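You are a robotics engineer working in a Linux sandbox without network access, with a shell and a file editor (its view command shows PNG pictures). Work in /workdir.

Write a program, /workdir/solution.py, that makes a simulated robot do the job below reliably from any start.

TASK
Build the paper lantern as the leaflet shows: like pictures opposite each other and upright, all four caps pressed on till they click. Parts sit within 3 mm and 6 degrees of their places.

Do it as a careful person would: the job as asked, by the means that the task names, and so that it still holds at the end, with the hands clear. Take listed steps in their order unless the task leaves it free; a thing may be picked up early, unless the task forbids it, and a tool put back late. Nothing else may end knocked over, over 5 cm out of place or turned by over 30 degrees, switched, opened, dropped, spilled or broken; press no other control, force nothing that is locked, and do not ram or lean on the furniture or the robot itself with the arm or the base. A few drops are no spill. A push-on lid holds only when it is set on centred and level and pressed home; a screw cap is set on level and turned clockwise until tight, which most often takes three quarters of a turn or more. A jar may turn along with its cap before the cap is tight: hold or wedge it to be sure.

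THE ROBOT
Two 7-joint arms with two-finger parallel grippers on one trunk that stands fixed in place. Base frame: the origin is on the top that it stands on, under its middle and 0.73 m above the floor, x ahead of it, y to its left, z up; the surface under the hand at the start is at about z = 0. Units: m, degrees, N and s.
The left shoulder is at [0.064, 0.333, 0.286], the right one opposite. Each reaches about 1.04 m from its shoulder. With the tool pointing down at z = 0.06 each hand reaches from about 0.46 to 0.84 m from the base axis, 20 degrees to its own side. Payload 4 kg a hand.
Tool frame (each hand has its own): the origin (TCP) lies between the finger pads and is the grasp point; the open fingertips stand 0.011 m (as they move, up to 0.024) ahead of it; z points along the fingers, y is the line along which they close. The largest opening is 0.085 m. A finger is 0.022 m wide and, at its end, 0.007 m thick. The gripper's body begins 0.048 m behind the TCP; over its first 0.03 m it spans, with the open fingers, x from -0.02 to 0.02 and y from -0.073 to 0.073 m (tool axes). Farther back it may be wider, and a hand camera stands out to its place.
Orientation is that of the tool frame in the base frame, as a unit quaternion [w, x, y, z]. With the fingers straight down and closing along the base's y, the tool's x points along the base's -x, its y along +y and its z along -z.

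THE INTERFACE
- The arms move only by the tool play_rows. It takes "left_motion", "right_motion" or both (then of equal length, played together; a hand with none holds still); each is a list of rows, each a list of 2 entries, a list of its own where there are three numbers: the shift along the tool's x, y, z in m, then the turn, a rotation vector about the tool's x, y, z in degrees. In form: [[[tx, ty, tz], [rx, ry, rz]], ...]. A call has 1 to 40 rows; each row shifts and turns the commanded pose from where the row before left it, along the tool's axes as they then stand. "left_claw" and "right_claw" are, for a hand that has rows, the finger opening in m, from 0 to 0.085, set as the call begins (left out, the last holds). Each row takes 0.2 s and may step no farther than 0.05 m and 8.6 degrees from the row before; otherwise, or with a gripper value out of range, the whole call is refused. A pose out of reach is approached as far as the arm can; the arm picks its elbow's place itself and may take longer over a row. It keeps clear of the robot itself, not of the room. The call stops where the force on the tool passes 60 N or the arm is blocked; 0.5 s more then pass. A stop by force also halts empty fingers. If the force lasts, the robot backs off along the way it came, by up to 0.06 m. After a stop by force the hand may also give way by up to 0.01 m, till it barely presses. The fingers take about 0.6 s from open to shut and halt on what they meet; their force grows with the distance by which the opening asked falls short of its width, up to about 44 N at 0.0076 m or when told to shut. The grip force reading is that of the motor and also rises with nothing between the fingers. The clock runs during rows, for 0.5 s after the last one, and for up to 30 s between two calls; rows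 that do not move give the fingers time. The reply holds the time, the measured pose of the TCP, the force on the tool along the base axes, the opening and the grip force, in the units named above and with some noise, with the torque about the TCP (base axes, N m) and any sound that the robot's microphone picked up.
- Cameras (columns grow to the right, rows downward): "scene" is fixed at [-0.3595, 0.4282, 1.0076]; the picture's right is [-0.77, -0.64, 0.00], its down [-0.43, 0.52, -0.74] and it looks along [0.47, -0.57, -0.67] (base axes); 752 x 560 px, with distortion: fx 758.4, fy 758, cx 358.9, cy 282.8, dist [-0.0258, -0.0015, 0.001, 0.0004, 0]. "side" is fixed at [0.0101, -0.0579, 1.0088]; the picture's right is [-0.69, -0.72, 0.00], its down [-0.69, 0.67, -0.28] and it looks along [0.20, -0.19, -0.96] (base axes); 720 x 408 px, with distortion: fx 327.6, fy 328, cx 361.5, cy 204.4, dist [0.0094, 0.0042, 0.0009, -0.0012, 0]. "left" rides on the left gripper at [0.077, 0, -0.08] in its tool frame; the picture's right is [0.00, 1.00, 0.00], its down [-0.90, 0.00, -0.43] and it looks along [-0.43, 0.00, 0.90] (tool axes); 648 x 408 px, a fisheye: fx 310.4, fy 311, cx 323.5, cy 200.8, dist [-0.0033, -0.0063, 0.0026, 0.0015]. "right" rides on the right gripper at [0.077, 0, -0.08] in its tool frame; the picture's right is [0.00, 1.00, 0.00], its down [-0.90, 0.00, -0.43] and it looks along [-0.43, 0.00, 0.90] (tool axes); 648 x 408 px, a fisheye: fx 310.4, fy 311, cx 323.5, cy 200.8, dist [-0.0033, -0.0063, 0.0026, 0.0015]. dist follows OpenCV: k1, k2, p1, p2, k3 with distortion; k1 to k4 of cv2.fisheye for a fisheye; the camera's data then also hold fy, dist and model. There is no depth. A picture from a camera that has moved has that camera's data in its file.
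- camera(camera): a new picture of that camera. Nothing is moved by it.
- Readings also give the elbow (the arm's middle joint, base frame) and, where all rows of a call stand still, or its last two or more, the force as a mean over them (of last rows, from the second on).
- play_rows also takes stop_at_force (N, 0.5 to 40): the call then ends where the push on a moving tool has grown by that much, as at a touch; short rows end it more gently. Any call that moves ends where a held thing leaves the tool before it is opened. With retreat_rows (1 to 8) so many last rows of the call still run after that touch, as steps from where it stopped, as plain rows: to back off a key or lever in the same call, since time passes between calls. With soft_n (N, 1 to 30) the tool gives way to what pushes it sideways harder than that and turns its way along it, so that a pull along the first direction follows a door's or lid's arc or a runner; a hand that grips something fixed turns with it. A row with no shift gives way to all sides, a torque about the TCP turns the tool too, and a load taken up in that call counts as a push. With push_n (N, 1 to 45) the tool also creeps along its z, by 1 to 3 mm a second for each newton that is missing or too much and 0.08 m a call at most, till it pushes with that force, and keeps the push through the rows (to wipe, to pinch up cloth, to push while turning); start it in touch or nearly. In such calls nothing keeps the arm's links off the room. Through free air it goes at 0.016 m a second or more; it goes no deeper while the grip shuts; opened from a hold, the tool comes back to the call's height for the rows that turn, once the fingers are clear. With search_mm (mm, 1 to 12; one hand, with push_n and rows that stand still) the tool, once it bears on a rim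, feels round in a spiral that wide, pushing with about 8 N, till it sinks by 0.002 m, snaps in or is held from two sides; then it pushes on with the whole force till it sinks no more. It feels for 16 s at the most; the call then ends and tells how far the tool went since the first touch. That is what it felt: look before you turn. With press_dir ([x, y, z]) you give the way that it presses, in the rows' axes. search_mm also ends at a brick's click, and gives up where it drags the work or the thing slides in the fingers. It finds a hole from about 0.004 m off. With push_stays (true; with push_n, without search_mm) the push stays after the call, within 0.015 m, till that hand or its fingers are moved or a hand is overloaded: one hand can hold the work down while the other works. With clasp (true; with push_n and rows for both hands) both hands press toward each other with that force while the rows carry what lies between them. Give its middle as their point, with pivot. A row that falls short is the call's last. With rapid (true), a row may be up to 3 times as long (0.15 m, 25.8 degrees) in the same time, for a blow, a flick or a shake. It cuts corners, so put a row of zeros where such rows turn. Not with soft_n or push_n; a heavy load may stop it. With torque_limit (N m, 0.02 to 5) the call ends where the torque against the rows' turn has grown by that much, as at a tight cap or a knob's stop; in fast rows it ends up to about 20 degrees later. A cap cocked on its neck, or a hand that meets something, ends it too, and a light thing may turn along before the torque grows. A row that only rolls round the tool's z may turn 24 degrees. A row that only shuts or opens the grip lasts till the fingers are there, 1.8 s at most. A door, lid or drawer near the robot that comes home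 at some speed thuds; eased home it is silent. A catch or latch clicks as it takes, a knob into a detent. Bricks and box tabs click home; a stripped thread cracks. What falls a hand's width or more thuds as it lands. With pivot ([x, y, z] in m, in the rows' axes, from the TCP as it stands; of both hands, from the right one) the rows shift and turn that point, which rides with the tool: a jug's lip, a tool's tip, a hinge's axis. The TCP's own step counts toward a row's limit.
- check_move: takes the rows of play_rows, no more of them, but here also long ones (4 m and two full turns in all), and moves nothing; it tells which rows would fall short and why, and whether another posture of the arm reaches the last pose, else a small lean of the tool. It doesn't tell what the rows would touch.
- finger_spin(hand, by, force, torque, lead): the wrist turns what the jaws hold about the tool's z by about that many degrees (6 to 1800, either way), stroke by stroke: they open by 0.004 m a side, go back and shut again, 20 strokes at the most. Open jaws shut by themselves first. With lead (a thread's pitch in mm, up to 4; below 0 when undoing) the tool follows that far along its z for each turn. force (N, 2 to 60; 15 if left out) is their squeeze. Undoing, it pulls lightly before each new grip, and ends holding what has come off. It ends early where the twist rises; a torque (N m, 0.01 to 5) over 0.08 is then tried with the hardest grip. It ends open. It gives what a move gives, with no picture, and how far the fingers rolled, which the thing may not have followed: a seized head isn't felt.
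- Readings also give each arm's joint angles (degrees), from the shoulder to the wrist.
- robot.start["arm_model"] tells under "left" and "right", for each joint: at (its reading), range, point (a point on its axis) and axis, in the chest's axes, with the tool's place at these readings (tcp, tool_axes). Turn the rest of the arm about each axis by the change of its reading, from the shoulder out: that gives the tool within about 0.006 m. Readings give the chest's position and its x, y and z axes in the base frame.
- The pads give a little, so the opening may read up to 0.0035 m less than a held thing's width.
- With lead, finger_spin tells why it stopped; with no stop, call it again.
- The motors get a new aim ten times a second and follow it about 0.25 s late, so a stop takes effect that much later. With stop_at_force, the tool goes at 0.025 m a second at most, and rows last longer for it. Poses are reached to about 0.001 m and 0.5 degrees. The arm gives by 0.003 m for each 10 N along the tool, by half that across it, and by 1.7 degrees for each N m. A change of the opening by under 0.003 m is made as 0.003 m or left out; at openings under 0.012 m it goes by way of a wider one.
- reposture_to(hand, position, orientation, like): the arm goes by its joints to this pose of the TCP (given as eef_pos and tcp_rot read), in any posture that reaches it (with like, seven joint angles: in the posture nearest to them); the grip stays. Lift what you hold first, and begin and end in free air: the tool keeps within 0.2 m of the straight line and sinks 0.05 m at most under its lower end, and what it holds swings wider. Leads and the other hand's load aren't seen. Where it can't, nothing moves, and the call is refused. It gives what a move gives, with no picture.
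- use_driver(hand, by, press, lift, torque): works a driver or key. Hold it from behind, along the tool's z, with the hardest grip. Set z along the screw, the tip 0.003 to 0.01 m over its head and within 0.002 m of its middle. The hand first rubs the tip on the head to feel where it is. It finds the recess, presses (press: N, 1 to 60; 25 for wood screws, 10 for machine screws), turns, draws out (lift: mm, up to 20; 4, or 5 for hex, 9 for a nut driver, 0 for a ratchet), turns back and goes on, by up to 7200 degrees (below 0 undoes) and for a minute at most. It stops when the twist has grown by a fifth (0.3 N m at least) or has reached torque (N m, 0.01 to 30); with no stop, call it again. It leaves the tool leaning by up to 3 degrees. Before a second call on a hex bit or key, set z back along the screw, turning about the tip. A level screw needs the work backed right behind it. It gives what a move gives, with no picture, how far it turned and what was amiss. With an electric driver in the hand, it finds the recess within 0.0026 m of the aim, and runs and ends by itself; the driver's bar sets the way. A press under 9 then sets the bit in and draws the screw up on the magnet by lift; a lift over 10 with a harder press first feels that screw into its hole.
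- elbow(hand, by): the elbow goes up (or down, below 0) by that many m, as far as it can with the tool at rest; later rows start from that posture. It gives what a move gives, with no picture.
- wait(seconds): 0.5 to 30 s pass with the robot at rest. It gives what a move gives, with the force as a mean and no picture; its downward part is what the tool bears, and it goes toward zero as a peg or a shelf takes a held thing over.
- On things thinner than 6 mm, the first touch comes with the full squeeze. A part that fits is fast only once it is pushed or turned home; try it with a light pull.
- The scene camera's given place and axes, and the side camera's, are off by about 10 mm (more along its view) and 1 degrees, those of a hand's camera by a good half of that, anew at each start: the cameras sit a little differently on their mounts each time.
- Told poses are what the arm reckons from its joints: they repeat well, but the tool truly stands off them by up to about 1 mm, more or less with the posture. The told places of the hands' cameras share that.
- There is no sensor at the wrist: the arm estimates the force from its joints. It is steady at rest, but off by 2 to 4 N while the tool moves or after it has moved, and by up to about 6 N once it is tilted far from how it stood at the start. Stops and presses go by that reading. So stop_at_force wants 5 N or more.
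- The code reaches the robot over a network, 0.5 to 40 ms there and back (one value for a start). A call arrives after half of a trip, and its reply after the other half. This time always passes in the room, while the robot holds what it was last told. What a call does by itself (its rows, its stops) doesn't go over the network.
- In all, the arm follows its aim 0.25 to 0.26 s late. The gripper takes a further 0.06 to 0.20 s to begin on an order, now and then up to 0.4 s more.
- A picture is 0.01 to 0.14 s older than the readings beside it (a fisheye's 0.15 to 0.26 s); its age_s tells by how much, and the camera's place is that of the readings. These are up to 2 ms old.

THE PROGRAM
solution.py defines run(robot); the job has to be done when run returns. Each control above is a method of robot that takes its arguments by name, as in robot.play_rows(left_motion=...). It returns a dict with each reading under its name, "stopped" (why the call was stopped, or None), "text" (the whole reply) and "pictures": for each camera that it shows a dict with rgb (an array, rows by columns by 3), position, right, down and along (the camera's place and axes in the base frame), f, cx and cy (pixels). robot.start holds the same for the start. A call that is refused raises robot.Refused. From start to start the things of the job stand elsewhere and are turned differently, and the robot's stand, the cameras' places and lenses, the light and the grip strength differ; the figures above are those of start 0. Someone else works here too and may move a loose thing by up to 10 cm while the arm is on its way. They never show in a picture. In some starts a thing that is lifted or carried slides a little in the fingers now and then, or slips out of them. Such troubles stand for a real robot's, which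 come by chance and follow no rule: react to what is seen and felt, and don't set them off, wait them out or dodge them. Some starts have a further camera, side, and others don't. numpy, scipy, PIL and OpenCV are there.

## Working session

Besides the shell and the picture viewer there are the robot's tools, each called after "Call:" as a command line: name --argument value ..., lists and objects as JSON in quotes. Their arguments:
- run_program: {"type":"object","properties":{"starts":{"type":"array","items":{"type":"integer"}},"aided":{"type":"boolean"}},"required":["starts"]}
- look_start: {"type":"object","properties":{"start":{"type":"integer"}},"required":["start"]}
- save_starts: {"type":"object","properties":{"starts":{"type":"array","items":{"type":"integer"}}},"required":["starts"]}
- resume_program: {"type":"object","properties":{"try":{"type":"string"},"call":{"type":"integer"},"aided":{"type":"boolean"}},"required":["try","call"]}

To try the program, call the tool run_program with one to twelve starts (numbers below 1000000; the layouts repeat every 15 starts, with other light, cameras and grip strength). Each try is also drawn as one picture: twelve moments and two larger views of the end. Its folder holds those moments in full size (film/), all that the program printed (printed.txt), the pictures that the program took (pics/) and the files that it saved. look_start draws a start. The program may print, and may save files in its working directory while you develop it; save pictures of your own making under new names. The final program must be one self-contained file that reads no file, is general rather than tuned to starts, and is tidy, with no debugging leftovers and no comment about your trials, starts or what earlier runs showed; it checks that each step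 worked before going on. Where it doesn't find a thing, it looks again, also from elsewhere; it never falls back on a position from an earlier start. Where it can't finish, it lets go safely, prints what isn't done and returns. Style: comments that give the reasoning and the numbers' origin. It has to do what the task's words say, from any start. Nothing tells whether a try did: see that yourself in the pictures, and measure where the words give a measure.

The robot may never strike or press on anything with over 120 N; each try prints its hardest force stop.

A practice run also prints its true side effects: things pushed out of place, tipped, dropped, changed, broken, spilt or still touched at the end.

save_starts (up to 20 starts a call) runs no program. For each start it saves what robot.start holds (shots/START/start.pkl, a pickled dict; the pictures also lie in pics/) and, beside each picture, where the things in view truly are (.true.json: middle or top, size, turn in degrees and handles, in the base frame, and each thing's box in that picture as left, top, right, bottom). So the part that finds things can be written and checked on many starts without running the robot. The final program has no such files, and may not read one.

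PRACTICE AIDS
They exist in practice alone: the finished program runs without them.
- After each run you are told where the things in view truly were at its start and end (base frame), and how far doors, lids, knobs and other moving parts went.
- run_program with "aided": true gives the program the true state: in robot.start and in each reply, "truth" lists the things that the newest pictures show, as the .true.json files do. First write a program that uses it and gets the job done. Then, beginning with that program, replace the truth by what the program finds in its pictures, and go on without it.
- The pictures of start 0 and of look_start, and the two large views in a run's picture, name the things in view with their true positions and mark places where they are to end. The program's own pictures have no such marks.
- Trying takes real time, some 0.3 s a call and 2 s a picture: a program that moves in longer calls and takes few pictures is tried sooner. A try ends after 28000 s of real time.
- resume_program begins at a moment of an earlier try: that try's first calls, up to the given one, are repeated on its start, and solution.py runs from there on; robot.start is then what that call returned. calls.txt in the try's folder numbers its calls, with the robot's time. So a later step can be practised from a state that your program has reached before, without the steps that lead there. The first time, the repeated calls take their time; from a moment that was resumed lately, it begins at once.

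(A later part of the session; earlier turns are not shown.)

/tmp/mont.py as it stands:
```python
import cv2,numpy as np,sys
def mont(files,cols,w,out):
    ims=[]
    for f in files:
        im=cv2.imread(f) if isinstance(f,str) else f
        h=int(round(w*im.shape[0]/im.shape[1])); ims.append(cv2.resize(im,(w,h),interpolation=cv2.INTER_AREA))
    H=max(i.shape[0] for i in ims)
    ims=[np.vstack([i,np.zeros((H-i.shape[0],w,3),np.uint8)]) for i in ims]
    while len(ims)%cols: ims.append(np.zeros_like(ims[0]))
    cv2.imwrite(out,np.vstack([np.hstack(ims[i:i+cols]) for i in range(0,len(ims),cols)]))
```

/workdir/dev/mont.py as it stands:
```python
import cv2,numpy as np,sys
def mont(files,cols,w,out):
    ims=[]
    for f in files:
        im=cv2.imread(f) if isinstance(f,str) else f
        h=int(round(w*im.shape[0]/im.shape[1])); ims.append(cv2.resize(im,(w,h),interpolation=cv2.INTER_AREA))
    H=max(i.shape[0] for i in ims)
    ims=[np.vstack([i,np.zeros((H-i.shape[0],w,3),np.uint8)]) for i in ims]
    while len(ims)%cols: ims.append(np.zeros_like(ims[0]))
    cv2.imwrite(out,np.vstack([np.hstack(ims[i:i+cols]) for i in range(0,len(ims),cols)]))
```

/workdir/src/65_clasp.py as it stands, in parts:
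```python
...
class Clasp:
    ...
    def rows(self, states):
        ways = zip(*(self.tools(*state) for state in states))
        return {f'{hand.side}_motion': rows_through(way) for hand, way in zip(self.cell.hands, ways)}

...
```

```bash
cd /workdir && cat src/50_hands.py; sed -n 1,140p src/40_plans.py
```

```text
# ----------------------------------------------------------------------------------------- moving

STILL = [[0, 0, 0], [0, 0, 0]]
FULLY_OPEN = 0.085
CAMERA = (0.077, 0, -0.08)      # in the tool frame


def spaced(poses, pace, twist=8.0):
    """Poses along a path, evenly spaced at no more than pace and twist, without its start."""
    steps = np.array([step_between(a, b) for a, b in zip(poses, poses[1:])])
    effort = np.maximum(length(steps[:, :3]) / pace, np.degrees(length(steps[:, 3:])) / twist) + 1e-9
    marks = np.r_[0, np.cumsum(effort)]
    at = np.interp(np.linspace(0, marks[-1], int(marks[-1]) + 2)[1:], marks, np.arange(len(marks)))
    whole = np.minimum(at.astype(int), len(steps) - 1)
    return [poses[i] @ nudge(steps[i] * share) for i, share in zip(whole, at - whole)]


def rows_through(poses):
    steps = [step_between(a, b) for a, b in zip(poses, poses[1:])]
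    return [[step[:3].tolist(), np.degrees(step[3:]).tolist()] for step in steps]


class Hand:
    """One arm with its gripper and camera."""

    def __init__(self, cell, side):
        self.cell, self.side = cell, side
        self.arm = Arm(cell.robot.start['arm_model'][side], np.array(cell.robot.start['chest position']))
        self.outward = np.sign(self.arm.foot[1])
        self.mount, self.doubt = np.eye(4), 0.008       # the camera's error, and what may be left of it
        self.held = self.grip = None                    # the thing in the fingers, the tool's pose in its frame
        self.gripped = None                             # the opening at which the fingers shut on it
        self.barred = []                                # tool poses that the arm has failed to take

    def reading(self, name):
        return self.cell.readings[f'{self.side}_{name}']

    @property
    def tool(self):
        pose = shift(*self.reading('eef_pos'))
        pose[:3, :3] = Rotation.from_quat(np.roll(self.reading('tcp_rot'), -1)).as_matrix()
        return pose

    @property
    def joints(self):
        return np.array(self.reading('joint angles')) * self.arm.signs

    @property
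    def other(self):
        return next(hand for hand in self.cell.hands if hand is not self)

    def avoids(self, tool):
        return any(near(tool, barred, 0.008, 12) for barred in self.barred)

    def raised(self, swing, roll=0.0):
        """A posture with the fingers 0.45 m up, well over the leaflet, the tallest thing."""
        return np.array([swing, 5, 0, 75, 0, 100, roll], float)

    @property
    def parked(self):
        return self.raised(75 * self.outward)

    def room(self, without=(), planning=False):
        """This arm's surroundings; for planning ahead, the other arm counts as parked."""
        things = [thing for thing in self.cell.things if thing is not self.held and thing not in without]
        other = self.other.parked if planning else self.other.joints
        return Room(self.arm, [*things, *self.cell.fences.values(), *self.cell.border], self.other.arm, other)

    def tool_balls(self, opening=None):
        """The hand with what it holds, its fingers both as they stand and at another opening."""
        balls = [hand_balls(gap) for gap in (self.reading('opening'), opening) if gap is not None]
        return np.vstack(balls + ([] if self.held is None else [held_balls(self.held, self.grip)]))

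    def balls(self):
        """The whole arm as it stands."""
        own = hand_balls(self.reading('opening'))
        points, radii = self.arm.balls(self.joints, own)
        points[:len(own)] = carry(self.tool, own[:, :3])
        column = np.c_[np.linspace(self.arm.foot, self.arm.shoulder, 9), np.full(9, 0.048)]
        return np.vstack([np.c_[points, radii], column])

    def look(self):
        picture = self.cell.robot.camera(camera=self.side)['pictures'][self.side]
        mast = [np.c_[np.linspace(a, b, 30), np.full(30, radius)] for a, b, radius in Room.MAST]
        return View(picture, self, np.vstack([self.balls(), self.other.balls(), *mast]))

    # -------------------------------------------------------------------------------- rows

    def command(self, control, **arguments):
        """Makes a call that moves this hand and tells whether it was stopped. A held thing has to be there still."""
        stopped = self.cell.call(control, **arguments)['stopped'] or ''
        if self.held is not None:
            self.held.pose = self.tool @ inverse(self.grip)
            if 'left the tool' in stopped or not self.holds(self.held):
                thing, self.held = self.held, None
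                self.cell.lose(thing)
                raise Trouble(f'the {thing.kind} slipped out of the {self.side} hand')
        return bool(stopped)

    def play(self, rows, opening=None, **guards):
        """Plays rows and tells whether they were stopped."""
        claw = {} if opening is None else {f'{self.side}_claw': float(np.clip(opening, 0, FULLY_OPEN))}
        return any(self.command('play_rows', **{f'{self.side}_motion': rows[first:first + 40]}, **claw, **guards)
                   for first in range(0, len(rows), 40))

    def holds(self, thing):
        """The pads give by up to 3.5 mm, and the motor must be pressing."""
        width = HANDLING[thing.kind].width
        return max(0.0008, width - 0.005) < self.reading('opening') < width + 0.004 and self.reading('grasp_force') > 6

    def set_fingers(self, opening):
        self.play([STILL] * 2, opening)

    def grasp(self, thing, grip):
        """Shuts the fingers on a thing, which then sits midway between them."""
        self.play([STILL] * 4, 0)
        if not self.holds(thing):
            raise Trouble(f'the fingers did not get hold of the {thing.kind}')
        self.held, self.grip, self.gripped, thing.seat = thing, grip, self.reading('opening'), None

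    def straight(self, target, pace=0.03):
        if self.play(rows_through([self.tool, *spaced([self.tool, target], pace)])):
            raise Trouble(f'the {self.side} hand was stopped: {self.cell.readings["stopped"]}')

    def settle(self, target):
        """Goes to a pose close by, and takes out what the joints' friction leaves over."""
        for _ in range(4):
            if not near(self.tool, target, 0.00035, 0.25):
                self.straight(target, 0.015)
        if not near(self.tool, target, 0.002, 1.5):
            raise OutOfReach(f'the {self.side} hand does not come to its place')

    def feel(self, target, force):
        """Goes toward a pose slowly, and tells whether it was stopped by a touch."""
        return self.play(rows_through([self.tool, *spaced([self.tool, target], 0.005)]), stop_at_force=force)

    def creep(self, target, force):
        """Goes down in steps of 1.5 mm, and tells whether it met something.

        The force is read at rest, where it is good to 1 N, so this feels a far lighter touch.
        """
        forces = []
        for row in rows_through([self.tool, *spaced([self.tool, target], 0.0015)]):
            self.play([row, STILL, STILL])
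            forces.append(self.reading('contact_force')[2])
            if forces[-1] - np.median(forces) > force:
                return True
        return False

    def can_follow(self, poses):
        """Asks the robot whether it can take the tool through these poses from where it is."""
        poses = [self.tool, *poses]
        reply = self.cell.robot.check_move(**{f'{self.side}_motion': rows_through(poses)})
        return 'every row is in reach' in reply['text']

    # -------------------------------------------------------------------------------- paths

    def posture(self):
        """The elbow-up posture for the tool's present pose, its roll counted as the wrist stands."""
        q = self.arm.solve(self.tool)
        q[6] = self.joints[6] + wrap(q[6] - self.joints[6])
        return q

    def lift_elbow(self):
        """In rows the arm may let its elbow sink to one side, where the paths leave no room for it."""
        if self.reading('elbow')[2] < self.arm.chain(self.posture())[0][2] - 0.025:
            self.command('elbow', hand=self.side, by=0.4)

    def travel(self, target, opening=None):
        """Takes the tool to a pose along a free path; the fingers open or shut on the way."""
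        self.lift_elbow()
        legs = self.room().route(self.posture(), self.arm.solve(target), self.tool_balls(opening), self.held)
        if legs is None or self.avoids(target):
            raise OutOfReach(f'no free path for the {self.side} hand')
        legs[0][0], legs[-1][-1] = self.tool, target
        if not self.can_follow(thinned(np.vstack(legs))):
            raise OutOfReach(f'the {self.side} arm cannot follow its path')
        # The motors lag, so the tool rests for a row between legs rather than cut the corner.
        pace = 0.045 if self.held is None else 0.03
        rows = [row for leg in legs for row in rows_through([leg[0], *spaced(leg, pace)]) + [STILL]]
        # Within 14 rows the elbow sinks by about 0.15 m at most, which leaves it over the leaflet.
        for stretch in np.array_split(np.array(rows, float), -(-len(rows) // 14)):
            if self.play(stretch.tolist(), opening):
                break
            self.lift_elbow()
        if self.cell.readings['stopped'] or not near(self.tool, target, 0.012, 6):
            self.barred.append(target)
            self.cell.doubted = place_of(self.tool)
            raise Trouble(f'the {self.side} hand did not arrive: {self.cell.readings["stopped"]}')

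    def reposture(self, q):
        """Goes by the joints to a raised posture; this undoes the drift of the elbow in rows.

        The tool may leave the straight line by 0.2 m only, so a long swing is made in parts.
        """
        self.rise()
        start = self.raised(*self.posture()[[0, 6]])
        for stop in np.linspace(start, q, int(abs(q[0] - start[0]) // 75) + 2)[1:]:
            tool = self.arm.chain(stop)[2]
            self.command('reposture_to', hand=self.side, position=place_of(tool).tolist(),
                         orientation=np.roll(Rotation.from_matrix(tool[:3, :3]).as_quat(), 1).tolist(),
                         like=(stop * self.arm.signs).tolist())

    def rise(self):
        """Takes the hand up to where it may move by its joints, as that can sink by 0.05 m."""
        if carry(self.tool, self.tool_balls()[:, :3])[:, 2].min() > 0.33 and lean_of(self.tool) < 35:
            return
        q = self.posture()
        for swing, roll in itertools.product((0, -25, 25), (q[6], 0.7 * q[6])):
            try:
                return self.travel(self.arm.chain(self.raised(np.clip(q[0] + swing, -150, 150), roll))[2])
            except OutOfReach:
                continue
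        self.straight(shift(z=max(0.03, 0.37 - self.tool[2, 3])) @ self.tool)

    def park(self):
        if np.abs(self.joints - self.parked).max() > 10:
            try:
                self.reposture(self.parked)
            except OutOfReach:
                self.travel(self.arm.chain(self.parked)[2])

    def go(self, target, opening=None, alone=True):
        """Takes the tool to a pose, by way of a fresh posture if the present one does not serve."""
        if alone:
            self.other.park()
        if self.held is not None or abs(self.joints[2]) < 45:
            try:
                return self.travel(target, opening)
            except OutOfReach:
                pass
        q = self.arm.solve(target)
        self.reposture(self.raised(np.clip(q[0] * self.outward, -70, 150) * self.outward, q[6]))
        self.travel(target, opening)

    def aim_at(self, target, distance, opening, slant=0.0, bearing=0.0, roll=None):
        """Aims the fingers at a point and tells whether the hand got there. They point straight down
        as nearly as the arm can, or else the camera looks from slant degrees toward bearing.
        """
        grid = np.array([(s, b, r, d) for s in (0, 12, 24, 36, 48) for b in (ROUND if s else [0])
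                         for r in ROUND for d in (distance, 1.4 * distance)], float)
        back = np.tile(np.eye(4), (len(grid), 1, 1))
        back[:, 2, 3] = -grid[:, 3]
        poses = shift(*target) @ turn('z', grid[:, 1]) @ turn('y', grid[:, 0]) @ turn('z', grid[:, 2]) @ DOWN @ back
        q = self.arm.solve(poses)
        wished = (turn('z', bearing) @ turn('y', slant))[:3, 2]
        sight = unit(carry(poses, [CAMERA if slant else (0, 0, 0)])[:, 0] - target)
        costs = np.degrees(np.arccos(np.clip(sight @ wished, -1, 1))) + 0.15 * grid[:, 0] + 12 * (grid[:, 3] > distance)
        costs += 0.03 * np.abs(q[:, 6] - self.joints[6]) if roll is None else 0.4 * np.abs(q[:, 6] - roll)
        costs += np.maximum(0, 10 - self.arm.slack(q))
        poses = poses[np.argsort(costs)]
        for pose in poses[self.room(planning=True).allows(poses, self.tool_balls(opening), 0.02)][:6]:
            try:
                self.go(pose, opening)
                return True
            except OutOfReach:
                continue
        return False

    def view_of(self, target, distance, slant=0.0, bearing=0.0, roll=None):
        """A picture of a point, or None."""
        if self.aim_at(target, distance, FULLY_OPEN if self.held is None else None, slant, bearing, roll):
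            return self.steady_look()
        return None

    def steady_look(self):
        """A picture is up to 0.26 s older than its pose, so the arm first comes to rest."""
        self.play([STILL])
        return self.look()


def thinned(poses, count=30):
    """No more than count poses of a path, its end among them."""
    return list(poses[np.unique(np.linspace(0, len(poses) - 1, count + 1).round().astype(int))[1:]])


# -------------------------------------------------------------------------------- choosing a grip

class Handling:
    """How one kind of part is held and put in."""

    def __init__(self, width, spots, others, yaws, standoff, sag, push, twins, rests):
        self.width = width          # between the pads
        self.spots = spots          # where the middle of the pads' last 22 mm may lie
        self.others = others        # more such spots, best first, for a part that has strayed
        self.yaws = yaws            # directions in which the fingers may close on it
        self.standoff = standoff    # the hand looks from so far behind the grip, clear of the part
        self.sag = sag              # so far it can slide down in the fingers and still be held
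        self.hover = sag + 0.010    # it is lifted so far over what held it, and waits so far over its seat
        self.push = push            # the force that tells that it goes no farther into its seat
        self.twins = [turn('z', yaw) for yaw in twins]      # turns that leave it the same
        self.rests = rests          # attitudes in which it may be set down on the table


def on_axis(*heights):
    return [shift(z=height) for height in heights]


def on_bars(*offsets):
    return [turn('z', yaw) @ shift(x, 0.061, 0.006) for x in offsets for yaw in QUARTERS]


ROUND = range(0, 360, 30)
STANDING, LYING = np.eye(4), turn('x', 90)
DROPPED = shift(z=0.009)    # leaning fingers may reach below a cap, which is then let go from up to this high
HANDLING = {
    'candle': Handling(0.040, on_axis(0.034), on_axis(0.044, 0.022), ROUND,
                       0.075, 0.018, 8, ROUND, [STANDING, LYING]),
    'post': Handling(0.020, on_axis(0.123), on_axis(0.085, 0.105, 0.065, 0.136, 0.045, 0.026), QUARTERS,
                     0.080, 0.028, 12, [0], [LYING]),
    'panel': Handling(0.005, [shift(x, 0, 0.110) for x in (0, -0.015, 0.015)],
                      [shift(x, 0, z) for z in (0.114, 0.08) for x in (-0.036, 0.036)], (0, 180),
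                      0.075, 0.028, 12, (0, 180), []),
    'crown': Handling(0.030, on_bars(0, -0.012, 0.012), on_bars(-0.026, 0.026), (0, 180),
                      0.075, 0.008, 12, QUARTERS, [STANDING]),
    'cap': Handling(0.022, on_axis(0.008), [], ROUND, 0.055, 0.008, 8, ROUND, [DROPPED, DROPPED @ LYING]),
}
STEEPEST = 70       # a hand that leans more sees too little of the seat, and its wrist comes near the table


def twins_of(part):
    """Turns that leave a part the same; a round one may have any yaw."""
    return turn('z', np.arange(0, 360, 2)) if part.solids[0].round else HANDLING[part.kind].twins


def opening_for(thing):
    """A part that has fallen often lies close to something, so the fingers go down closer to it."""
    return HANDLING[thing.kind].width + (0.009 if thing.strayed else 0.022)


def grips(thing):
    """Tool poses in the thing's frame that grip it as it lies, and how awkward each is.

    The hand may lean about the line that the fingers close along; that keeps the pads flat on the
    part and brings places near the arm's foot or far from it within reach.
    """
    handling, found, costs = HANDLING[thing.kind], [], []
    pad = fingertips(handling.width) - 0.011
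    corners = [(x, y, pad + 0.011) for x in (-0.011, 0.011) for y in (-handling.width / 2, handling.width / 2)]
    spots, yaws = [(spot, 0, 0) for spot in handling.spots], handling.yaws
    if thing.strayed:       # it may lie in a tight place, so it gets more choice
        spots += [(spot, 0, 10 + 3 * rank) for rank, spot in enumerate(handling.others)]
        if thing.solids[0].round:
            spots, yaws = spots + [(handling.spots[0], aside, 15) for aside in (-0.005, 0.005)], range(0, 360, 10)
    rest = shift(z=-thing.lowest) @ thing.pose if thing.kind == 'cap' else thing.laid_flat(thing.pose)
    for (spot, aside, cost), yaw, lean in itertools.product(spots, yaws, range(-180, 180, 15)):
        tool = rest @ spot @ turn('z', yaw) @ DOWN @ turn('y', lean) @ shift(aside, 0, -pad)
        rise = max(0, 0.002 - carry(tool, corners)[:, 2].min())         # fingertips stay off what it rests on
        grip = inverse(rest) @ shift(z=rise) @ tool
        tool = thing.pose @ grip
        if lean_of(tool) < STEEPEST and abs(tool[2, 1]) < 0.85 and rise < 0.0125:
            found.append(grip)
            costs.append(cost + lean_of(tool) + 600 * abs((inverse(spot) @ shift())[0, 3]))
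    return np.array(found).reshape(-1, 4, 4), np.array(costs)


def held_balls(thing, grip):
    """A held thing, also as it would hang had it slid, as balls of no size in the tool frame.

    grip is the tool's pose in the thing's frame.
    """
    skin = thing.skin()
    points = carry(inverse(grip), np.vstack([skin, skin[skin[:, 2] < 0.015] - (0, 0, HANDLING[thing.kind].sag)]))
    return np.c_[points, np.zeros(len(points))]


def way_in(tool, handling, rise):
    """The straight moves at a grip or a release: backed off, there, and risen with the part."""
    return np.stack([tool @ shift(z=-handling.standoff), tool @ shift(z=-handling.standoff / 2), tool,
                     shift(z=rise / 2) @ tool, shift(z=rise) @ tool], -3)


def lift_height(thing):
    """How far a thing has to go straight up to come free of what it stands in."""
    return HANDLING[thing.kind].hover + (0.01 if thing.seat is None else thing.seat.entry)


class Move:
    """One way to bring a thing to a seat: grip is the tool's pose in the thing's frame, twin the
    turn by which the thing ends up in its seat."""

    def __init__(self, hand, thing, grip, seat, twin, cost):
        self.hand, self.thing, self.grip, self.seat, self.twin, self.cost = hand, thing, grip, seat, twin, cost

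    @property
    def goal(self):
        return self.seat.pose @ self.twin

    @property
    def landing(self):
        """Where the thing comes to rest when it is let go."""
        return self.goal if self.seat.host else self.thing.laid_flat(self.goal)

    def path(self):
        """The free path of the tool from over the thing to over its seat, or None."""
        room, handling = self.hand.room([self.thing], planning=True), HANDLING[self.thing.kind]
        ends = [shift(z=lift_height(self.thing)) @ self.thing.pose,
                shift(z=self.seat.entry + handling.hover) @ self.goal]
        balls = np.vstack([hand_balls(handling.width), held_balls(self.thing, self.grip)])
        return room.route(*room.arm.solve(np.array(ends) @ self.grip), balls, self.thing)


def usable_grips(hand, room, thing):
    """The grips that a hand can take, their costs and their joint angles. room must not hold the thing."""
    handling = HANDLING[thing.kind]
    if hand.held is thing:
        return hand.grip[None], np.zeros(1), room.arm.solve(way_in(hand.tool[None], handling, 0)[:, 2:])
    balls = hand_balls(opening_for(thing))
    held, costs = grips(thing)
    picks = way_in(thing.pose @ held, handling, lift_height(thing))
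    itself = gaps_to([thing], carry(picks[:, :3], balls[:, :3]), balls[:, 3]).min((1, 2)) > 0.001
    good = itself & room.allows(picks, balls, 0.001).all(1)
    return held[good], costs[good], room.arm.solve(picks[good])


def moves_to(hand, room, thing, usable, seat):
```

```bash
cd /workdir && python - <<'E'
import re,glob,collections
import numpy as np
tot=collections.Counter(); rows=[]
for f in sorted(glob.glob('runs/0[3-7]*/printed.txt')):
    if int(f[5:8])<32: continue
    for l in open(f):
        m=re.match(r'\s*\[(\d+)\] look_at_held (candle|post|panel|crown|cap)\(1\) ([\d.]+) by \[(.*?)\] ([\d.]+) err \[(.*?)\] (\S+) t(\d+)',l)
        if m:
            by=np.array(m[4].split(),float); err=np.array(m[6].split(),float); tot[m[2]]+=1
            if (np.linalg.norm(by)>4 or float(m[5])>3 or np.linalg.norm(err)>5) and np.linalg.norm(err)<40: rows.append((f[5:18],m[1],m[2],m[3],by,m[5],err,m[8]))
print(tot, len(rows))
for r in rows[-70:]: print(*r)
E
```

```text
Counter({'post': 295, 'panel': 265, 'cap': 189, 'candle': 70, 'crown': 51}) 37
032_start2000 406 panel 0.52 [ 0.5  0.  -0. ] 0.4 [ 0.8  1.9 25. ] 1
032_start2001 512 panel 0.63 [-0.   0.8  0. ] 0.7 [ 0.1  0.8 25.7] 1
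032_start2002 412 panel 0.97 [-0.1  0.5 -0.3] 0.3 [-0.4 -0.5  5.4] 0
032_start2002 528 panel 0.91 [-0.2  0.1 -0.1] 0.1 [-0.1  0.3  6.3] 1
032_start2003 579 crown 0.69 [ 0.2 -0.4 -6.7] 1.2 [ 0.5 -1.1  0.2] 2
039_start2012 189 post 0.67 [ 0.1  0.2 -0.1] 0.2 [-0.6  0.2  5.5] 1
039_start2012 356 panel 0.75 [ 0.3  0.1 -0.1] 0.3 [-0.2  0.1  8.4] 1
039_start2012 587 crown 0.82 [ 0.2  0.4 -7.1] 0.4 [ 0.2  0.7 -0.8] 2
049_start1009 152 candle 0.77 [-3.   1.7 -0.3] 5.3 [-2.4  1.  -0.8] 0
049_start1014 607 crown 0.70 [-0.1  0.5 -8.9] 1.4 [-0.2 -0.1 -0.7] 2
053_start2017 325 post 0.71 [-0.9  0.1 -0.2] 0.9 [-1.   0.2  9.5] 1
053_start2017 330 post 0.73 [-0.1 -0.3 -0.1] 0.2 [-1.7  0.1  9.4] 2
053_start2017 393 post 0.76 [ 1.3 -0.2 -0.2] 1.3 [-0.2  0.2  5.5] 0
053_start2017 398 post 0.95 [-0.  -0.1 -0. ] 0.1 [-0.4  0.2  5.9] 1
053_start2017 446 panel 0.86 [ 0.2  0.3 -0. ] 0.2 [-0.4  0.6 11.8] 0
053_start2021 244 post 0.73 [ 0.7 -1.2 -0.2] 1.4 [-0.8  1.3  9.6] 1
053_start2021 248 post 0.79 [ 0.2 -0.4 -0.1] 0.4 [-0.3  0.9  9.4] 1
053_start2022 152 candle 0.85 [-3.5  2.2 -0.9] 6.6 [-1.7  1.4 -0.7] 0
053_start2022 547 panel 0.83 [ 0.3 -0.3 -0. ] 0.3 [-0.1  0.7 10.1] 1
057_start3001 838 panel 0.94 [0.  3.9 2.6] 3.8 [-0.4  3.  -2.4] 0
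057_start3001 856 panel 0.91 [-0.1  3.6  2.2] 3.2 [-0.   6.7 -5.7] 4
057_start3001 872 panel 0.92 [0.3 3.5 2.1] 3.1 [ 0.4  9.1 -8.1] 6
057_start3001 892 panel 0.96 [-0.1  2.8  1.5] 2.2 [ -0.1  12.  -11.1] 9
057_start3001 914 panel 0.98 [0.1 2.1 1.2] 1.7 [  0.4  12.8 -12.6] 11
057_start3001 936 panel 0.94 [-0.   1.   0.5] 0.8 [  0.4  13.9 -14.3] 12
057_start3001 960 panel 0.96 [0.2 1.2 0.7] 1.0 [  0.8  13.6 -14.2] 13
057_start3003 277 post 0.60 [-0.1 -1.4 -0.3] 1.6 [-0.8 -1.9 13.1] 0
057_start3003 282 post 0.66 [ 0.2 -0.1 -0.1] 0.2 [ 1.1 -1.4 13.6] 2
057_start3003 298 post 0.79 [ 0.1  0.2 -0.3] 0.3 [-1.3 -1.4 12.9] 2
057_start3003 322 post 0.92 [ 1.4  3.  -0. ] 3.3 [-0.6  0.8 -0.7] 4
057_start3003 466 panel 0.69 [ 0.1  0.5 -0. ] 0.4 [-0.2 -0.5 24.3] 0
057_start3004 164 candle 0.78 [-2.9 -1.2 -0.9] 6.6 [-2.2 -1.3 -0.9] 0
057_start3006 427 panel 0.74 [ 0.2 -0.6 -0.1] 0.6 [-0.7 -0.5 23.8] 1
074_start3004 169 panel 0.98 [ 0.2 -0.   0. ] 0.1 [0.2 1.  5. ] 2
077_start3003 183 panel 0.99 [ -1.6 -22.5  -6.1] 25.8 [ 7.5 -9.7 17.1] 24
077_start3003 187 panel 0.96 [0.4 0.1 0.1] 0.1 [ -6.4 -15.9  12.4] 13
077_start3003 225 panel 0.91 [ 4.4 10.3  5. ] 12.5 [ -6.7 -15.1   8.5] 26
```

```bash
cd /workdir && awk '/^class View/,/^class Map/' src/30_vision.py
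```

```text
class View:
    """One picture of a hand's fisheye camera.

    told is where the arm reckons the camera to be; the hand's mount error comes on top of that.
    robot_balls are the parts of the robot that may stand in the picture.
    """

    def __init__(self, picture, hand, robot_balls):
        self.hand, self.robot_balls, self.rgb = hand, robot_balls, picture['rgb']
        self.told = shift(*picture['position'])
        self.told[:3, :3] = Rotation.from_matrix(
            np.array([picture['right'], picture['down'], picture['along']]).T).as_matrix()
        self.focus = np.array([picture['f'], picture['fy']])
        self.centre = np.array([picture['cx'], picture['cy']])
        self.bend = np.r_[np.array(picture['dist'])[::-1], 1]
        rows, columns = self.rgb.shape[:2]
        self.grid = np.stack(np.meshgrid(np.arange(0, columns, COARSE), np.arange(0, rows, COARSE)), -1) + 1.5
        self.grid_local = np.float32(self.rays(self.grid).reshape(-1, 3) @ self.pose[:3, :3])
        self.clear = self.not_robot()
        smooth = cv2.GaussianBlur(self.rgb.astype(np.float32), (0, 0), 0.7) + 4      # 4 tames the grain in the dark
        blue = np.where(self.clear > 127, smooth[..., 2] - smooth[..., 0], 0)
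        table = blue > max(0.6 * np.percentile(blue, 98), 6)
        self.useful = table.mean() > 0.015
        self.image = smooth / (np.median(smooth[table], 0) if self.useful else np.float32((110, 136, 154)))
        self.masks = {}

    @property
    def pose(self):
        return self.told @ self.hand.mount

    @property
    def eye(self):
        return place_of(self.pose)

    def pixels(self, points):
        local = (points - self.eye) @ self.pose[:3, :3]
        side = np.hypot(local[..., 0], local[..., 1]) + 1e-12
        angle = np.minimum(np.arctan2(side, local[..., 2]), 1.5)
        return local[..., :2] * (angle * np.polyval(self.bend, angle ** 2) / side)[..., None] * self.focus + self.centre

    def rays(self, pixels):
        flat = (pixels - self.centre) / self.focus
        angle = bent = length(flat)
        for _ in range(4):
            angle = bent / np.polyval(self.bend, angle ** 2)
        local = np.concatenate([unit(flat) * np.sin(angle)[..., None], np.cos(angle)[..., None]], -1)
        return local @ self.pose[:3, :3].T

    @property
    def grid_rays(self):
        return self.grid_local @ np.float32(self.pose[:3, :3].T)

    def enlarge(self, coarse):
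        mask = cv2.resize(np.uint8(coarse.reshape(self.grid.shape[:2]) * 255), None, fx=COARSE, fy=COARSE)
        return mask[:len(self.rgb), :self.rgb.shape[1]]

    def not_robot(self):
        """Mask of where the picture shows the room: not the robot, and not the black rim round the lens."""
        toward = self.robot_balls[:, :3] - self.eye
        reach = (toward ** 2).sum(1) - (self.robot_balls[:, 3] + self.hand.doubt) ** 2
        hidden = (self.grid_rays @ np.float32(toward[reach > 0]).T > np.sqrt(reach[reach > 0])).any(-1)
        return self.enlarge(~hidden & (length(self.grid - self.centre).ravel() < 0.97 * self.centre[0]))

    def colour(self, name):
        """Mask of the pixels that have a colour, or one of a tuple of colours."""
        if isinstance(name, tuple) and name not in self.masks:
            self.masks[name] = np.max([self.colour(one) for one in name], 0)
        if name not in self.masks:
            red, green, blue = np.moveaxis(np.log(self.image), -1, 0)
            features = (red + green + blue) / 3, red - blue, green - (red + blue) / 2
            mask = np.prod([np.interp(f, span, (0, 1, 1, 0)) for f, span in zip(features, COLOURS[name])], 0)
            if name == 'brown':         # its shaded sides are too dark to show much hue
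                mask = np.maximum(mask, np.interp(features[0], (-1.6, -1.2), (1, 0))
                                  * np.interp(features[1], (0.2, 0.35), (0, 1)))
            self.masks[name] = np.uint8(mask * 255)
        return self.masks[name]

    def unexplained(self, things, table=None):
        """Mask of where the picture shows neither the robot nor one of these things, nor what is off the table."""
        shown = cast(self.eye, self.grid_rays, things)[1] < 0
        if table is not None:
            shown &= cast(self.eye, self.grid_rays, [table])[1] >= 0
        return np.minimum(self.clear, cv2.erode(self.enlarge(shown), np.ones((5, 5))))

    def sees(self, points, things):
        """Whether points on the surface of these things are in sight."""
        toward = points - self.eye
        free = cast(self.eye, unit(toward), things)[0] > length(toward) - 0.002
        return free & (sample(self.clear, self.pixels(points)[None])[0] > 0.9)


def pieces_of(things):
    return [(thing, solid) for thing in things for solid in thing.solids]


def cast(eye, rays, things):
    """For each ray: how far off the first solid is, and its number in pieces_of (-1 for none)."""
    depth, first = np.full(len(rays), np.inf), np.full(len(rays), -1)
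    for number, (thing, solid) in enumerate(pieces_of(things)):
        toward = place_of(thing.pose @ solid.frame) - eye
        reach = toward @ toward - solid.half @ solid.half
        near = np.flatnonzero(rays @ toward > (np.sqrt(reach) if reach > 0 else -np.inf))
        if len(near):
            normals = solid.faces[:, :3] @ thing.pose[:3, :3].T
            outside = normals @ (eye - thing.place) + solid.faces[:, 3]
            closing = rays[near] @ normals.T
            crossing = -outside / np.where(closing == 0, 1e-12, closing)
            enters = np.where(closing < 0, crossing, -np.inf).max(1)
            leaves = np.where(closing >= 0, crossing, np.inf).min(1)
            hit = (0 < enters) & (enters < np.minimum(leaves, depth[near]))
            depth[near[hit]], first[near[hit]] = enters[hit], number
    return depth, first


def outline(view, group, things, spacing=3.0):
    """Points on the outlines of a group of things where the picture should change colour.

    Gives the points, the outward normals in the picture and the colours within and without. A cap that
    has strayed may lie on the crown or the base, from which only its shading sets it off.
    """
    pieces, eye = pieces_of(things), view.eye
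    points, normals, numbers = [], [], []
    for number, (thing, solid) in enumerate(pieces):
        if thing not in group or solid.colour == 'flame':
            continue
        corners = carry(thing.pose, solid.points)
        ahead = unit(unit(corners - eye).mean(0))
        depth = (corners - eye) @ ahead
        if depth.min() < 0.005:
            continue
        across = unit(np.cross(ahead, view.pose[:3, 0]))
        flat = (corners - eye) @ np.array([np.cross(across, ahead), across]).T / depth[:, None]
        ring = corners[ConvexHull(flat, qhull_options='QJ').vertices]
        sides = np.roll(ring, -1, 0) - ring
        marks = np.r_[0, np.cumsum(length(view.pixels(ring + sides) - view.pixels(ring)) + 1e-9)]
        at = np.interp(np.arange(spacing / 2, marks[-1], spacing), marks, np.arange(len(marks)))
        side = at.astype(int)
        along = ring[side] + sides[side] * (at - side)[:, None]
        tangent = unit(view.pixels(along + 1e-4 * unit(sides[side])) - view.pixels(along))
        points.append(along)
        normals.append(np.c_[tangent[:, 1], -tangent[:, 0]])
        numbers.append(np.full(len(along), number))
    if not points:
        return np.zeros((0, 3)), np.zeros((0, 2)), np.zeros((2, 0), str)
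    points, normals, numbers = np.vstack(points), np.vstack(normals), np.concatenate(numbers)
    probes = view.pixels(points) + normals * np.array([-0.7, 1.0, 3.0])[:, None, None]
    depth, first = (a.reshape(3, -1) for a in cast(eye, view.rays(probes).reshape(-1, 3), things))
    colours = np.array([solid.colour for _, solid in pieces] + ['table'])
    distance = length(points - eye)
    shown = (first[0] == numbers) & (depth[1:] > distance - 0.004).all(0) & (sample(view.clear, probes) > 0.9).all(0)
    owners = np.array([thing for thing, _ in pieces] + [None])
    shaded = np.array([thing.kind == 'cap' and thing.strayed for thing, _ in pieces])[numbers]
    shown &= ((colours[first[1:]] != colours[numbers]) | shaded & (owners[first[1:]] != owners[numbers])).all(0)
    return points[shown], normals[shown], colours[np.array([numbers, first[2]])[:, shown]]


def edges(view, points, normals, colours, reach):
    """Across each outline point: offsets in pixels, and how much each looks like the edge.

    An edge is a peak of the colour gradient at which the colour within gives way to the one without.
    """
    steps = np.arange(-reach - 3, reach + 3.1, 0.5)
    lines = view.pixels(points)[:, None] + steps[:, None] * normals[:, None]
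    profile, (own, other) = sample(view.image, lines), np.zeros((2,) + lines.shape[:2])
    for masks, names in zip((own, other), colours):
        for name in np.unique(names):
            masks[names == name] = sample(view.colour(name), lines[names == name])
    slope = length(np.roll(profile, -1, 1) - np.roll(profile, 1, 1))
    before, after = np.roll(slope, 1, 1), np.roll(slope, -1, 1)
    peak = (slope > before) & (slope >= after)
    offsets = steps + 0.25 * (before - after) / np.where(peak, before + after - 2 * slope, -1)

    def within(mask):
        return np.maximum(np.roll(mask, 3, 1), np.roll(mask, 5, 1))

    change = within(own - other) - np.minimum(np.roll(own - other, -3, 1), np.roll(own - other, -5, 1))
    strength = np.clip(change, 0, 1) * (0.35 + 0.65 * within(own)) * slope / (slope + 0.05)
    shading = np.interp(slope / (length(profile) + 0.1), SHADING, (0, 0.6)) * within(own)
    strength = peak * np.where(np.equal(*colours)[:, None], shading, strength)
    return offsets[:, 6:-6], (strength * (sample(view.clear, lines) > 0.9))[:, 6:-6]


def filling(views, group, things):
    """Of the pixels in which a group of things should show, the share that has their colours, and their number."""
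    owners, right, total = np.array([thing for thing, _ in pieces_of(things)]), 0.0, 0.0
    for view in views:
        near = np.flatnonzero(cast(view.eye, view.grid_rays, group)[1] >= 0)
        shown = owners[cast(view.eye, view.grid_rays[near], things)[1]]
        for thing in set(group) & set(shown):
            pixels = view.grid.reshape(1, -1, 2)[:, near[shown == thing]]
            clear = sample(view.clear, pixels)
            right, total = right + (clear * sample(view.colour(thing.shades), pixels)).sum(), total + clear.sum()
    return right / max(total, 1), total * COARSE ** 2


def sensitivity(view, points, normals, frame):
    """Pixels that each point moves along its normal per shift and turn (radians) of a frame."""
    here = view.pixels(points)
    push = np.stack([((view.pixels(points + 1e-5 * axis) - here) * normals).sum(1) / 1e-5
                     for axis in frame[:3, :3].T], 1)
    return np.c_[push, np.cross(carry(inverse(frame), points), push)]


# How far things may be off, along and about the axes of a frame.
FLAT = (0.01, 0.01, 0, 0, 0, 6)         # on the table
FREE = (0.01, 0.01, 0.01, 8, 8, 8)      # lying on other things
STEADY = (0.002, 0.002, 0, 0, 0, 1)     # on the table, and seen before
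MOUNT = (0.006, 0.006, 0.01, 1, 1, 1)   # a hand's camera, by the robot's description
BLUR = 0.5      # pixels by which an edge may seem to lie too far out or in
WORTH = 0.3     # of one outline point, against an error of one pixel: neighbours share their errors
FEW = 6         # so many outline points tell as much as no evidence
SPECK = 400     # so few pixels of a thing tell nothing about it


class Guess:
    """Things that move together and may be off by spread; the frame's axes are the table's unless given.

    A fit leaves here how many points of their outline are in sight, and the share that met an edge.
    """

    def __init__(self, things, spread=FLAT, frame=None):
        self.things, self.spread = things, spread
        self.local = inverse(things[0].pose) @ (shift(*things[0].middle) if frame is None else frame)
        self.points, self.share = 0, 0.0

    @property
    def frame(self):
        return self.things[0].pose @ self.local


def fit(views, guesses, things, reach=8, hands=()):
    """Moves the guessed things until their outlines lie on the edges in the pictures.

    Edges are sought within reach pixels. The mounts of the cameras of hands are fitted too, and so
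    is the width that blur adds to each outline, which would else pass for nearness.
    Gives the first guess back.
    """
    spreads = np.array([guess.spread for guess in guesses] + [MOUNT] * len(hands), float)
    spreads = np.c_[spreads[:, :3], np.radians(spreads[:, 3:]), np.full(len(spreads), BLUR)]
    total = np.zeros(spreads.shape)
    for reach in (reach, max(3, reach // 2), 3):
        found = []
        for view, (number, guess) in itertools.product(views, enumerate(guesses)):
            points, normals, colours = outline(view, guess.things, things)
            if len(points):
                moves = np.zeros((len(points),) + spreads.shape)
                moves[:, number, :6], moves[:, number, 6] = sensitivity(view, points, normals, guess.frame), 1
                if view.hand in hands:
                    moves[:, len(guesses) + hands.index(view.hand), :6] = -sensitivity(view, points, normals, view.pose)
                found.append(((moves * spreads).reshape(len(points), -1), *edges(view, points, normals, colours, reach),
                              np.full(len(points), number)))
        if not found:
            return guesses[0]
        moves, offsets, strength, numbers = (np.concatenate(column) for column in zip(*found))
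        step, each = np.zeros(spreads.size), np.arange(len(moves))
        for width in np.repeat(np.geomspace(reach / 1.5, 0.7, 6), 2):
            weights = strength / (1 + ((offsets - (moves @ step)[:, None]) / width) ** 2) ** 2
            best = weights.argmax(1)
            weight = weights[each, best] * WORTH
            step = np.linalg.solve(moves.T @ (moves * weight[:, None]) + np.eye(len(step)),
                                   moves.T @ (weight * offsets[each, best]) - total.ravel())
        total[:, :6] += step.reshape(spreads.shape)[:, :6]
        changes = step.reshape(spreads.shape) * spreads
        for guess, change in zip(guesses, changes):
            move_group(guess.things, guess.frame @ nudge(change) @ inverse(guess.local))
        for hand, change in zip(hands, changes[len(guesses):]):
            hand.mount = hand.mount @ nudge(change)
    met = ((strength > 0.2) & (np.abs(offsets - (moves @ step)[:, None]) < 1.3)).any(1)
    for number, guess in enumerate(guesses):
        guess.points = (numbers == number).sum()
        guess.share = met[numbers == number].sum() / max(1, guess.points)
    return guesses[0]


def agreement(views, guess, things):
    """How well a fitted guess agrees with the pictures, from 0 to 1.

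    A thing in its true place reaches 0.55 or more. Where little of its outline stands out, its
    colour has to speak alone.
    """
    share = (guess.share * guess.points + 0.8 * FEW) / (guess.points + FEW)
    return share * filling(views, guess.things, things)[0]


def best_fit(views, group, things, ways, frame=None, bonus=0.1, enough=0.8):
    """Fits a group in several ways, keeps the best and gives its agreement.

    A way is a start pose for the group's first thing, a spread and a reach. The first way is the
    likeliest: it is kept if it agrees well enough, or unless another agrees better by bonus.
    """
    results = []
    for start, spread, reach in ways:
        move_group(group, start)
        guess = fit(views, [Guess(group, spread, frame)], things, reach)
        results.append((agreement(views, guess, things), group[0].pose))
        if results[0][0] > enough:
            break
    score, pose = max(results, key=lambda result: result[0] + bonus * (result is results[0]))
    move_group(group, pose)
    return score


class Map:
```

```bash
cd /workdir && python - <<'E'
import re,glob,collections
import numpy as np
S=collections.defaultdict(list)
for f in sorted(glob.glob('runs/0[3-7]*/printed.txt')):
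    if int(f[5:8])<39: continue
    for l in open(f):
        m=re.match(r'\s*\[(\d+)\] check_part (\w+)\((\d+)\) ([\d.]+) by',l)
        if m: S[m[2]+(m[3] if m[2]=='base' else '')].append(float(m[4]))
for k,v in sorted(S.items()): print(k,len(v),np.round(np.sort(v)[:8],2),np.median(v))
E
cat dev/common.py | head -60; cat dev/drop.py
```

```text
base10 19 [0.59 0.63 0.69 0.7  0.71 0.71 0.71 0.71] 0.72
base11 18 [0.69 0.7  0.7  0.7  0.7  0.71 0.73 0.74] 0.745
base12 18 [0.61 0.63 0.68 0.69 0.69 0.7  0.72 0.72] 0.725
base13 18 [0.67 0.69 0.7  0.72 0.72 0.72 0.73 0.76] 0.765
base14 18 [0.7  0.71 0.73 0.73 0.74 0.75 0.75 0.75] 0.755
base15 18 [0.67 0.7  0.73 0.73 0.73 0.73 0.73 0.74] 0.75
base2 27 [0.82 0.83 0.88 0.89 0.89 0.9  0.9  0.9 ] 0.91
base3 28 [0.56 0.79 0.79 0.82 0.84 0.85 0.85 0.86] 0.89
base4 27 [0.63 0.76 0.82 0.82 0.82 0.82 0.83 0.84] 0.87
base5 27 [0.78 0.8  0.81 0.81 0.81 0.81 0.82 0.82] 0.84
base6 27 [0.7  0.73 0.74 0.74 0.76 0.76 0.78 0.78] 0.8
base7 23 [0.74 0.75 0.77 0.81 0.82 0.83 0.83 0.84] 0.84
base8 23 [0.56 0.67 0.68 0.7  0.72 0.73 0.74 0.77] 0.82
base9 20 [0.71 0.72 0.72 0.73 0.75 0.75 0.75 0.76] 0.77
candle 27 [0.69 0.73 0.79 0.79 0.8  0.8  0.8  0.81] 0.82
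cap 72 [0.39 0.39 0.46 0.47 0.51 0.51 0.54 0.55] 0.73
crown 18 [0.74 0.79 0.81 0.81 0.82 0.82 0.83 0.83] 0.835
panel 86 [0.55 0.7  0.72 0.77 0.81 0.81 0.82 0.82] 0.92
post 110 [0.01 0.53 0.83 0.84 0.85 0.86 0.86 0.86] 0.9
import sys,pickle,json,glob,time,os; sys.path.insert(0,'/workdir'); sys.path.insert(0,'/workdir/dev')
from solution import *
from mont import mont
np.set_printoptions(precision=3,suppress=True,linewidth=200)
NAMES={'lantern base':'base','battery candle':'candle','grooved post':'post','toadstool panel':'panel','fir panel':'panel','crown frame':'crown','post cap':'cap','panel rack':'panel rack','paper lantern leaflet':'leaflet'}
def truth_things(L,racks=True):
    T=[]
    for t in L:
        k=NAMES.get(t['name'])
        if not k: continue
        c=t['centre']; th=Thing(k,on_table(c[0],c[1],t['yaw'],c[2]-t['size'][2]/2 if k in('post','panel') or c[2]>0.04 and k!='leaflet' else 0))
        if k=='panel': th.picture=t['name'].split()[0]
        T.append(th)
    P=[t for t in T if t.kind=='post']
    if racks and len(P)==4:
        xy=np.array([p.place[:2] for p in P]); d=np.linalg.svd(xy-xy.mean(0))[2][0]
        T.append(Thing('post rack',on_table(*xy.mean(0),np.degrees(np.arctan2(d[1],d[0])))))
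    return T
def seat_up(T):
    for t in T:
        R=[r for r in T if r.kind==t.kind+' rack']
        if R: t.seat=Seat(R[0],inverse(R[0].pose)@t.pose,SEATS[R[0].kind][t.kind][1])
    return T
def layout(s):
    seen={}
    files=[f for ss in range(s%15,60,15) for f in glob.glob(f'/workdir/shots/{ss}/pics/*.true.json')]
    L=[t for f in files for t in json.load(open(f))['things']]
    for f in glob.glob('/workdir/dev/extra_truth/%d_*.json'%(s%15)): L+=json.load(open(f))
    for t in L:
        if not any(k[0]==t['name'] and np.linalg.norm(np.array(k[1])-t['centre'])<0.01 for k in seen): seen[(t['name'],tuple(t['centre']))]=t
    return truth_things(list(seen.values()))
def draw(view,things,scale=2,im=None,col=(255,0,255)):
    if im is None: im=cv2.resize(view.rgb,None,fx=scale,fy=scale,interpolation=cv2.INTER_CUBIC)[:,:,::-1].copy()
    for th in things:
        for s in th.solids:
            P=carry(th.pose,s.points); eye=place_of(view.pose); d=unit(P.mean(0)-eye); a=unit(np.cross(d,[0.3,0.5,0.8])); b=np.cross(d,a)
            r=P-eye; z=r@d
            if z.min()<=0.001: continue
            h=ConvexHull(np.c_[r@a/z,r@b/z]).vertices
            for i,j in zip(h,np.roll(h,1)):
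                uv=view.pixels(np.linspace(P[i],P[j],8)); cv2.polylines(im,[np.int32(((uv+.5)*scale-.5)*16)],False,col,1,cv2.LINE_AA,4)
    return im
_m=pickle.load(open('/workdir/shots/0/start.pkl','rb'))
ARMS={k:Arm(_m['arm_model'][k],np.array(_m['chest position'])) for k in('left','right')}
class FakeHand:
    def __init__(s): s.mount=np.eye(4); s.doubt=0.007
def tool_of(st,h):
    w,x,y,z=st[h+'_tcp_rot']; T=shift(*st[h+'_eef_pos']); T[:3,:3]=Rotation.from_quat([x,y,z,w]).as_matrix(); return T
def mkview(d,hands):
    h=d['cam']; st=d['state']; B=[]
    for k,a in ARMS.items():
        hb=hand_balls(st[k+'_opening']); p,r=a.balls(np.array(st[k+'_joint angles'])*a.signs,hb); p[:len(hb)]=carry(tool_of(st,k),hb[:,:3])
        B+=[np.c_[p,r],np.c_[np.linspace(a.foot,a.shoulder,8),np.full(8,0.05)]]
    for a,b,r in Room.MAST: B.append(np.c_[np.linspace(a,b,25),np.full(25,r)])
    return View(d,hands[h],np.vstack(B))
def classim(v):
    C={'table':(255,128,0),'brown':(0,0,255),'orange':(0,200,255),'wood':(0,255,0),'white':(255,0,255)}
    im=sum(v.colour(k)[...,None]/255*np.array(c) for k,c in C.items())
    return np.uint8(np.clip(im,0,255)*(0.3+0.7*v.clear[...,None]/255))
def full_layout(s):


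# ===== development: let parts fall on purpose =====
import zlib as _zl
_DROP = {'rng': None, 'count': 0}
_play = Hand.play
def _dropping(self, rows, opening=None, **guards):
    if _DROP['rng'] is None:
        _DROP['rng'] = np.random.default_rng(_zl.crc32(str(self.cell.robot.start['left_joint angles']).encode() + self.cell.robot.start['pictures']['scene']['rgb'].tobytes()[:5000]))
    names = [_sys._getframe(i).f_code.co_name for i in (1, 2, 3)]
    if self.held is not None and names == ['travel', 'go', 'deliver'] and not self.held.strayed and _DROP['count'] < _MOST:
        kind = self.held.kind
        if _DROP['rng'].uniform() < _CHANCE.get(kind, 0):
            k = int(_DROP['rng'].uniform(0.05, 0.9) * len(rows)); _DROP['count'] += 1
            _play(self, rows[:k]) if k else None
            print('NOTE dropping', kind, 'at', place_of(self.tool), 'call', _LOG['spy'].n)
            try: return _play(self, rows[k:k + 3] + [STILL] * 2, HANDLING[kind].width + 0.008)
            finally:
                _LOG['spy'].r.wait(seconds=2)
                print('NOTE lies', [(x['centre'], x['tilt']) for x in _LOG['spy'].r.camera(camera='scene').get('truth') or [] if _NAMES[kind] in x['name'] and 'rack' not in x['name'] and not any(length(t.middle - x['centre']) < 0.008 for t in self.cell.all(kind))])
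    return _play(self, rows, opening, **guards)
Hand.play = _dropping
```

```bash
cd /workdir && python - <<'E'
import re,glob,collections
import numpy as np
S=collections.defaultdict(list)
for f in sorted(glob.glob('runs/0[3-7]*/printed.txt')):
    if int(f[5:8])<39: continue
    for l in open(f):
        m=re.match(r'\s*\[(\d+)\] (review|inspect) (\w+)\((\d+)\) ([\d.]+) by.*err \[(.*?)\]',l)
        if m and m[3] in('panel','post','candle') and np.linalg.norm(np.array(m[6].split(),float))<6: S[m[3]].append(float(m[5]))
for k,v in sorted(S.items()): print(k,len(v),np.round(np.sort(v)[:10],2),np.median(v))
E
grep -h "check_part post(1) 0.53" -B3 -A5 runs/0[3-7]*/printed.txt | cut -c1-150
```

```text
candle 24 [0.57 0.6  0.64 0.68 0.69 0.69 0.69 0.72 0.72 0.73] 0.765
panel 87 [0.41 0.49 0.51 0.54 0.58 0.59 0.63 0.63 0.63 0.64] 0.86
post 81 [0.3  0.52 0.59 0.61 0.62 0.69 0.71 0.72 0.72 0.73] 0.85
    [402] look_at_held base(3) 0.87 by [ 0.5 -0.9  0. ] 0.0 err [ 1.5 -0.3  0.1] -0.3 t0 
  [412] t=563.5 play_rows stopped in row 6 (right hand): the force on the tool changed [] [0.1092, -0.2407, 0.1489] F [0.2, 1.6, 0.7] 0.0199 20.5
    [420] check_part base(4) 0.63 by [ 0. -0.  0.] 0.1 err [ 1.5 -0.3  0.1] -0.5 t0 
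    [420] check_part post(1) 0.53 by [-0.   0.1 -0. ] 0.0 err [ 1.3 -0.6 -0.5] -0.5 t0 
MOVE [420] t=572 right post [ 0.322 -0.448  0.01 ] to base cost 48 lean 15/15 cpu 0.4
    [424] fetch post rack(3) 0.91 by [-0.3 -0.9  0. ] 0.0 
    [424] fetch post(1) 0.86 by [0. 0. 0.] 0.1 err [ 1.  -0.6 -0.5] -0.4 t0 
    [436] look_at_held post(1) 0.69 by [-0.1  0.  -0.3] 0.3 err [0.7 0.9 0.7] -0.4 t0 
    [440] look_at_held post(1) 0.76 by [ 0.4 -0.  -0. ] 0.2 err [ 0.4 -1.1  0.8] -0.5 t1 
```

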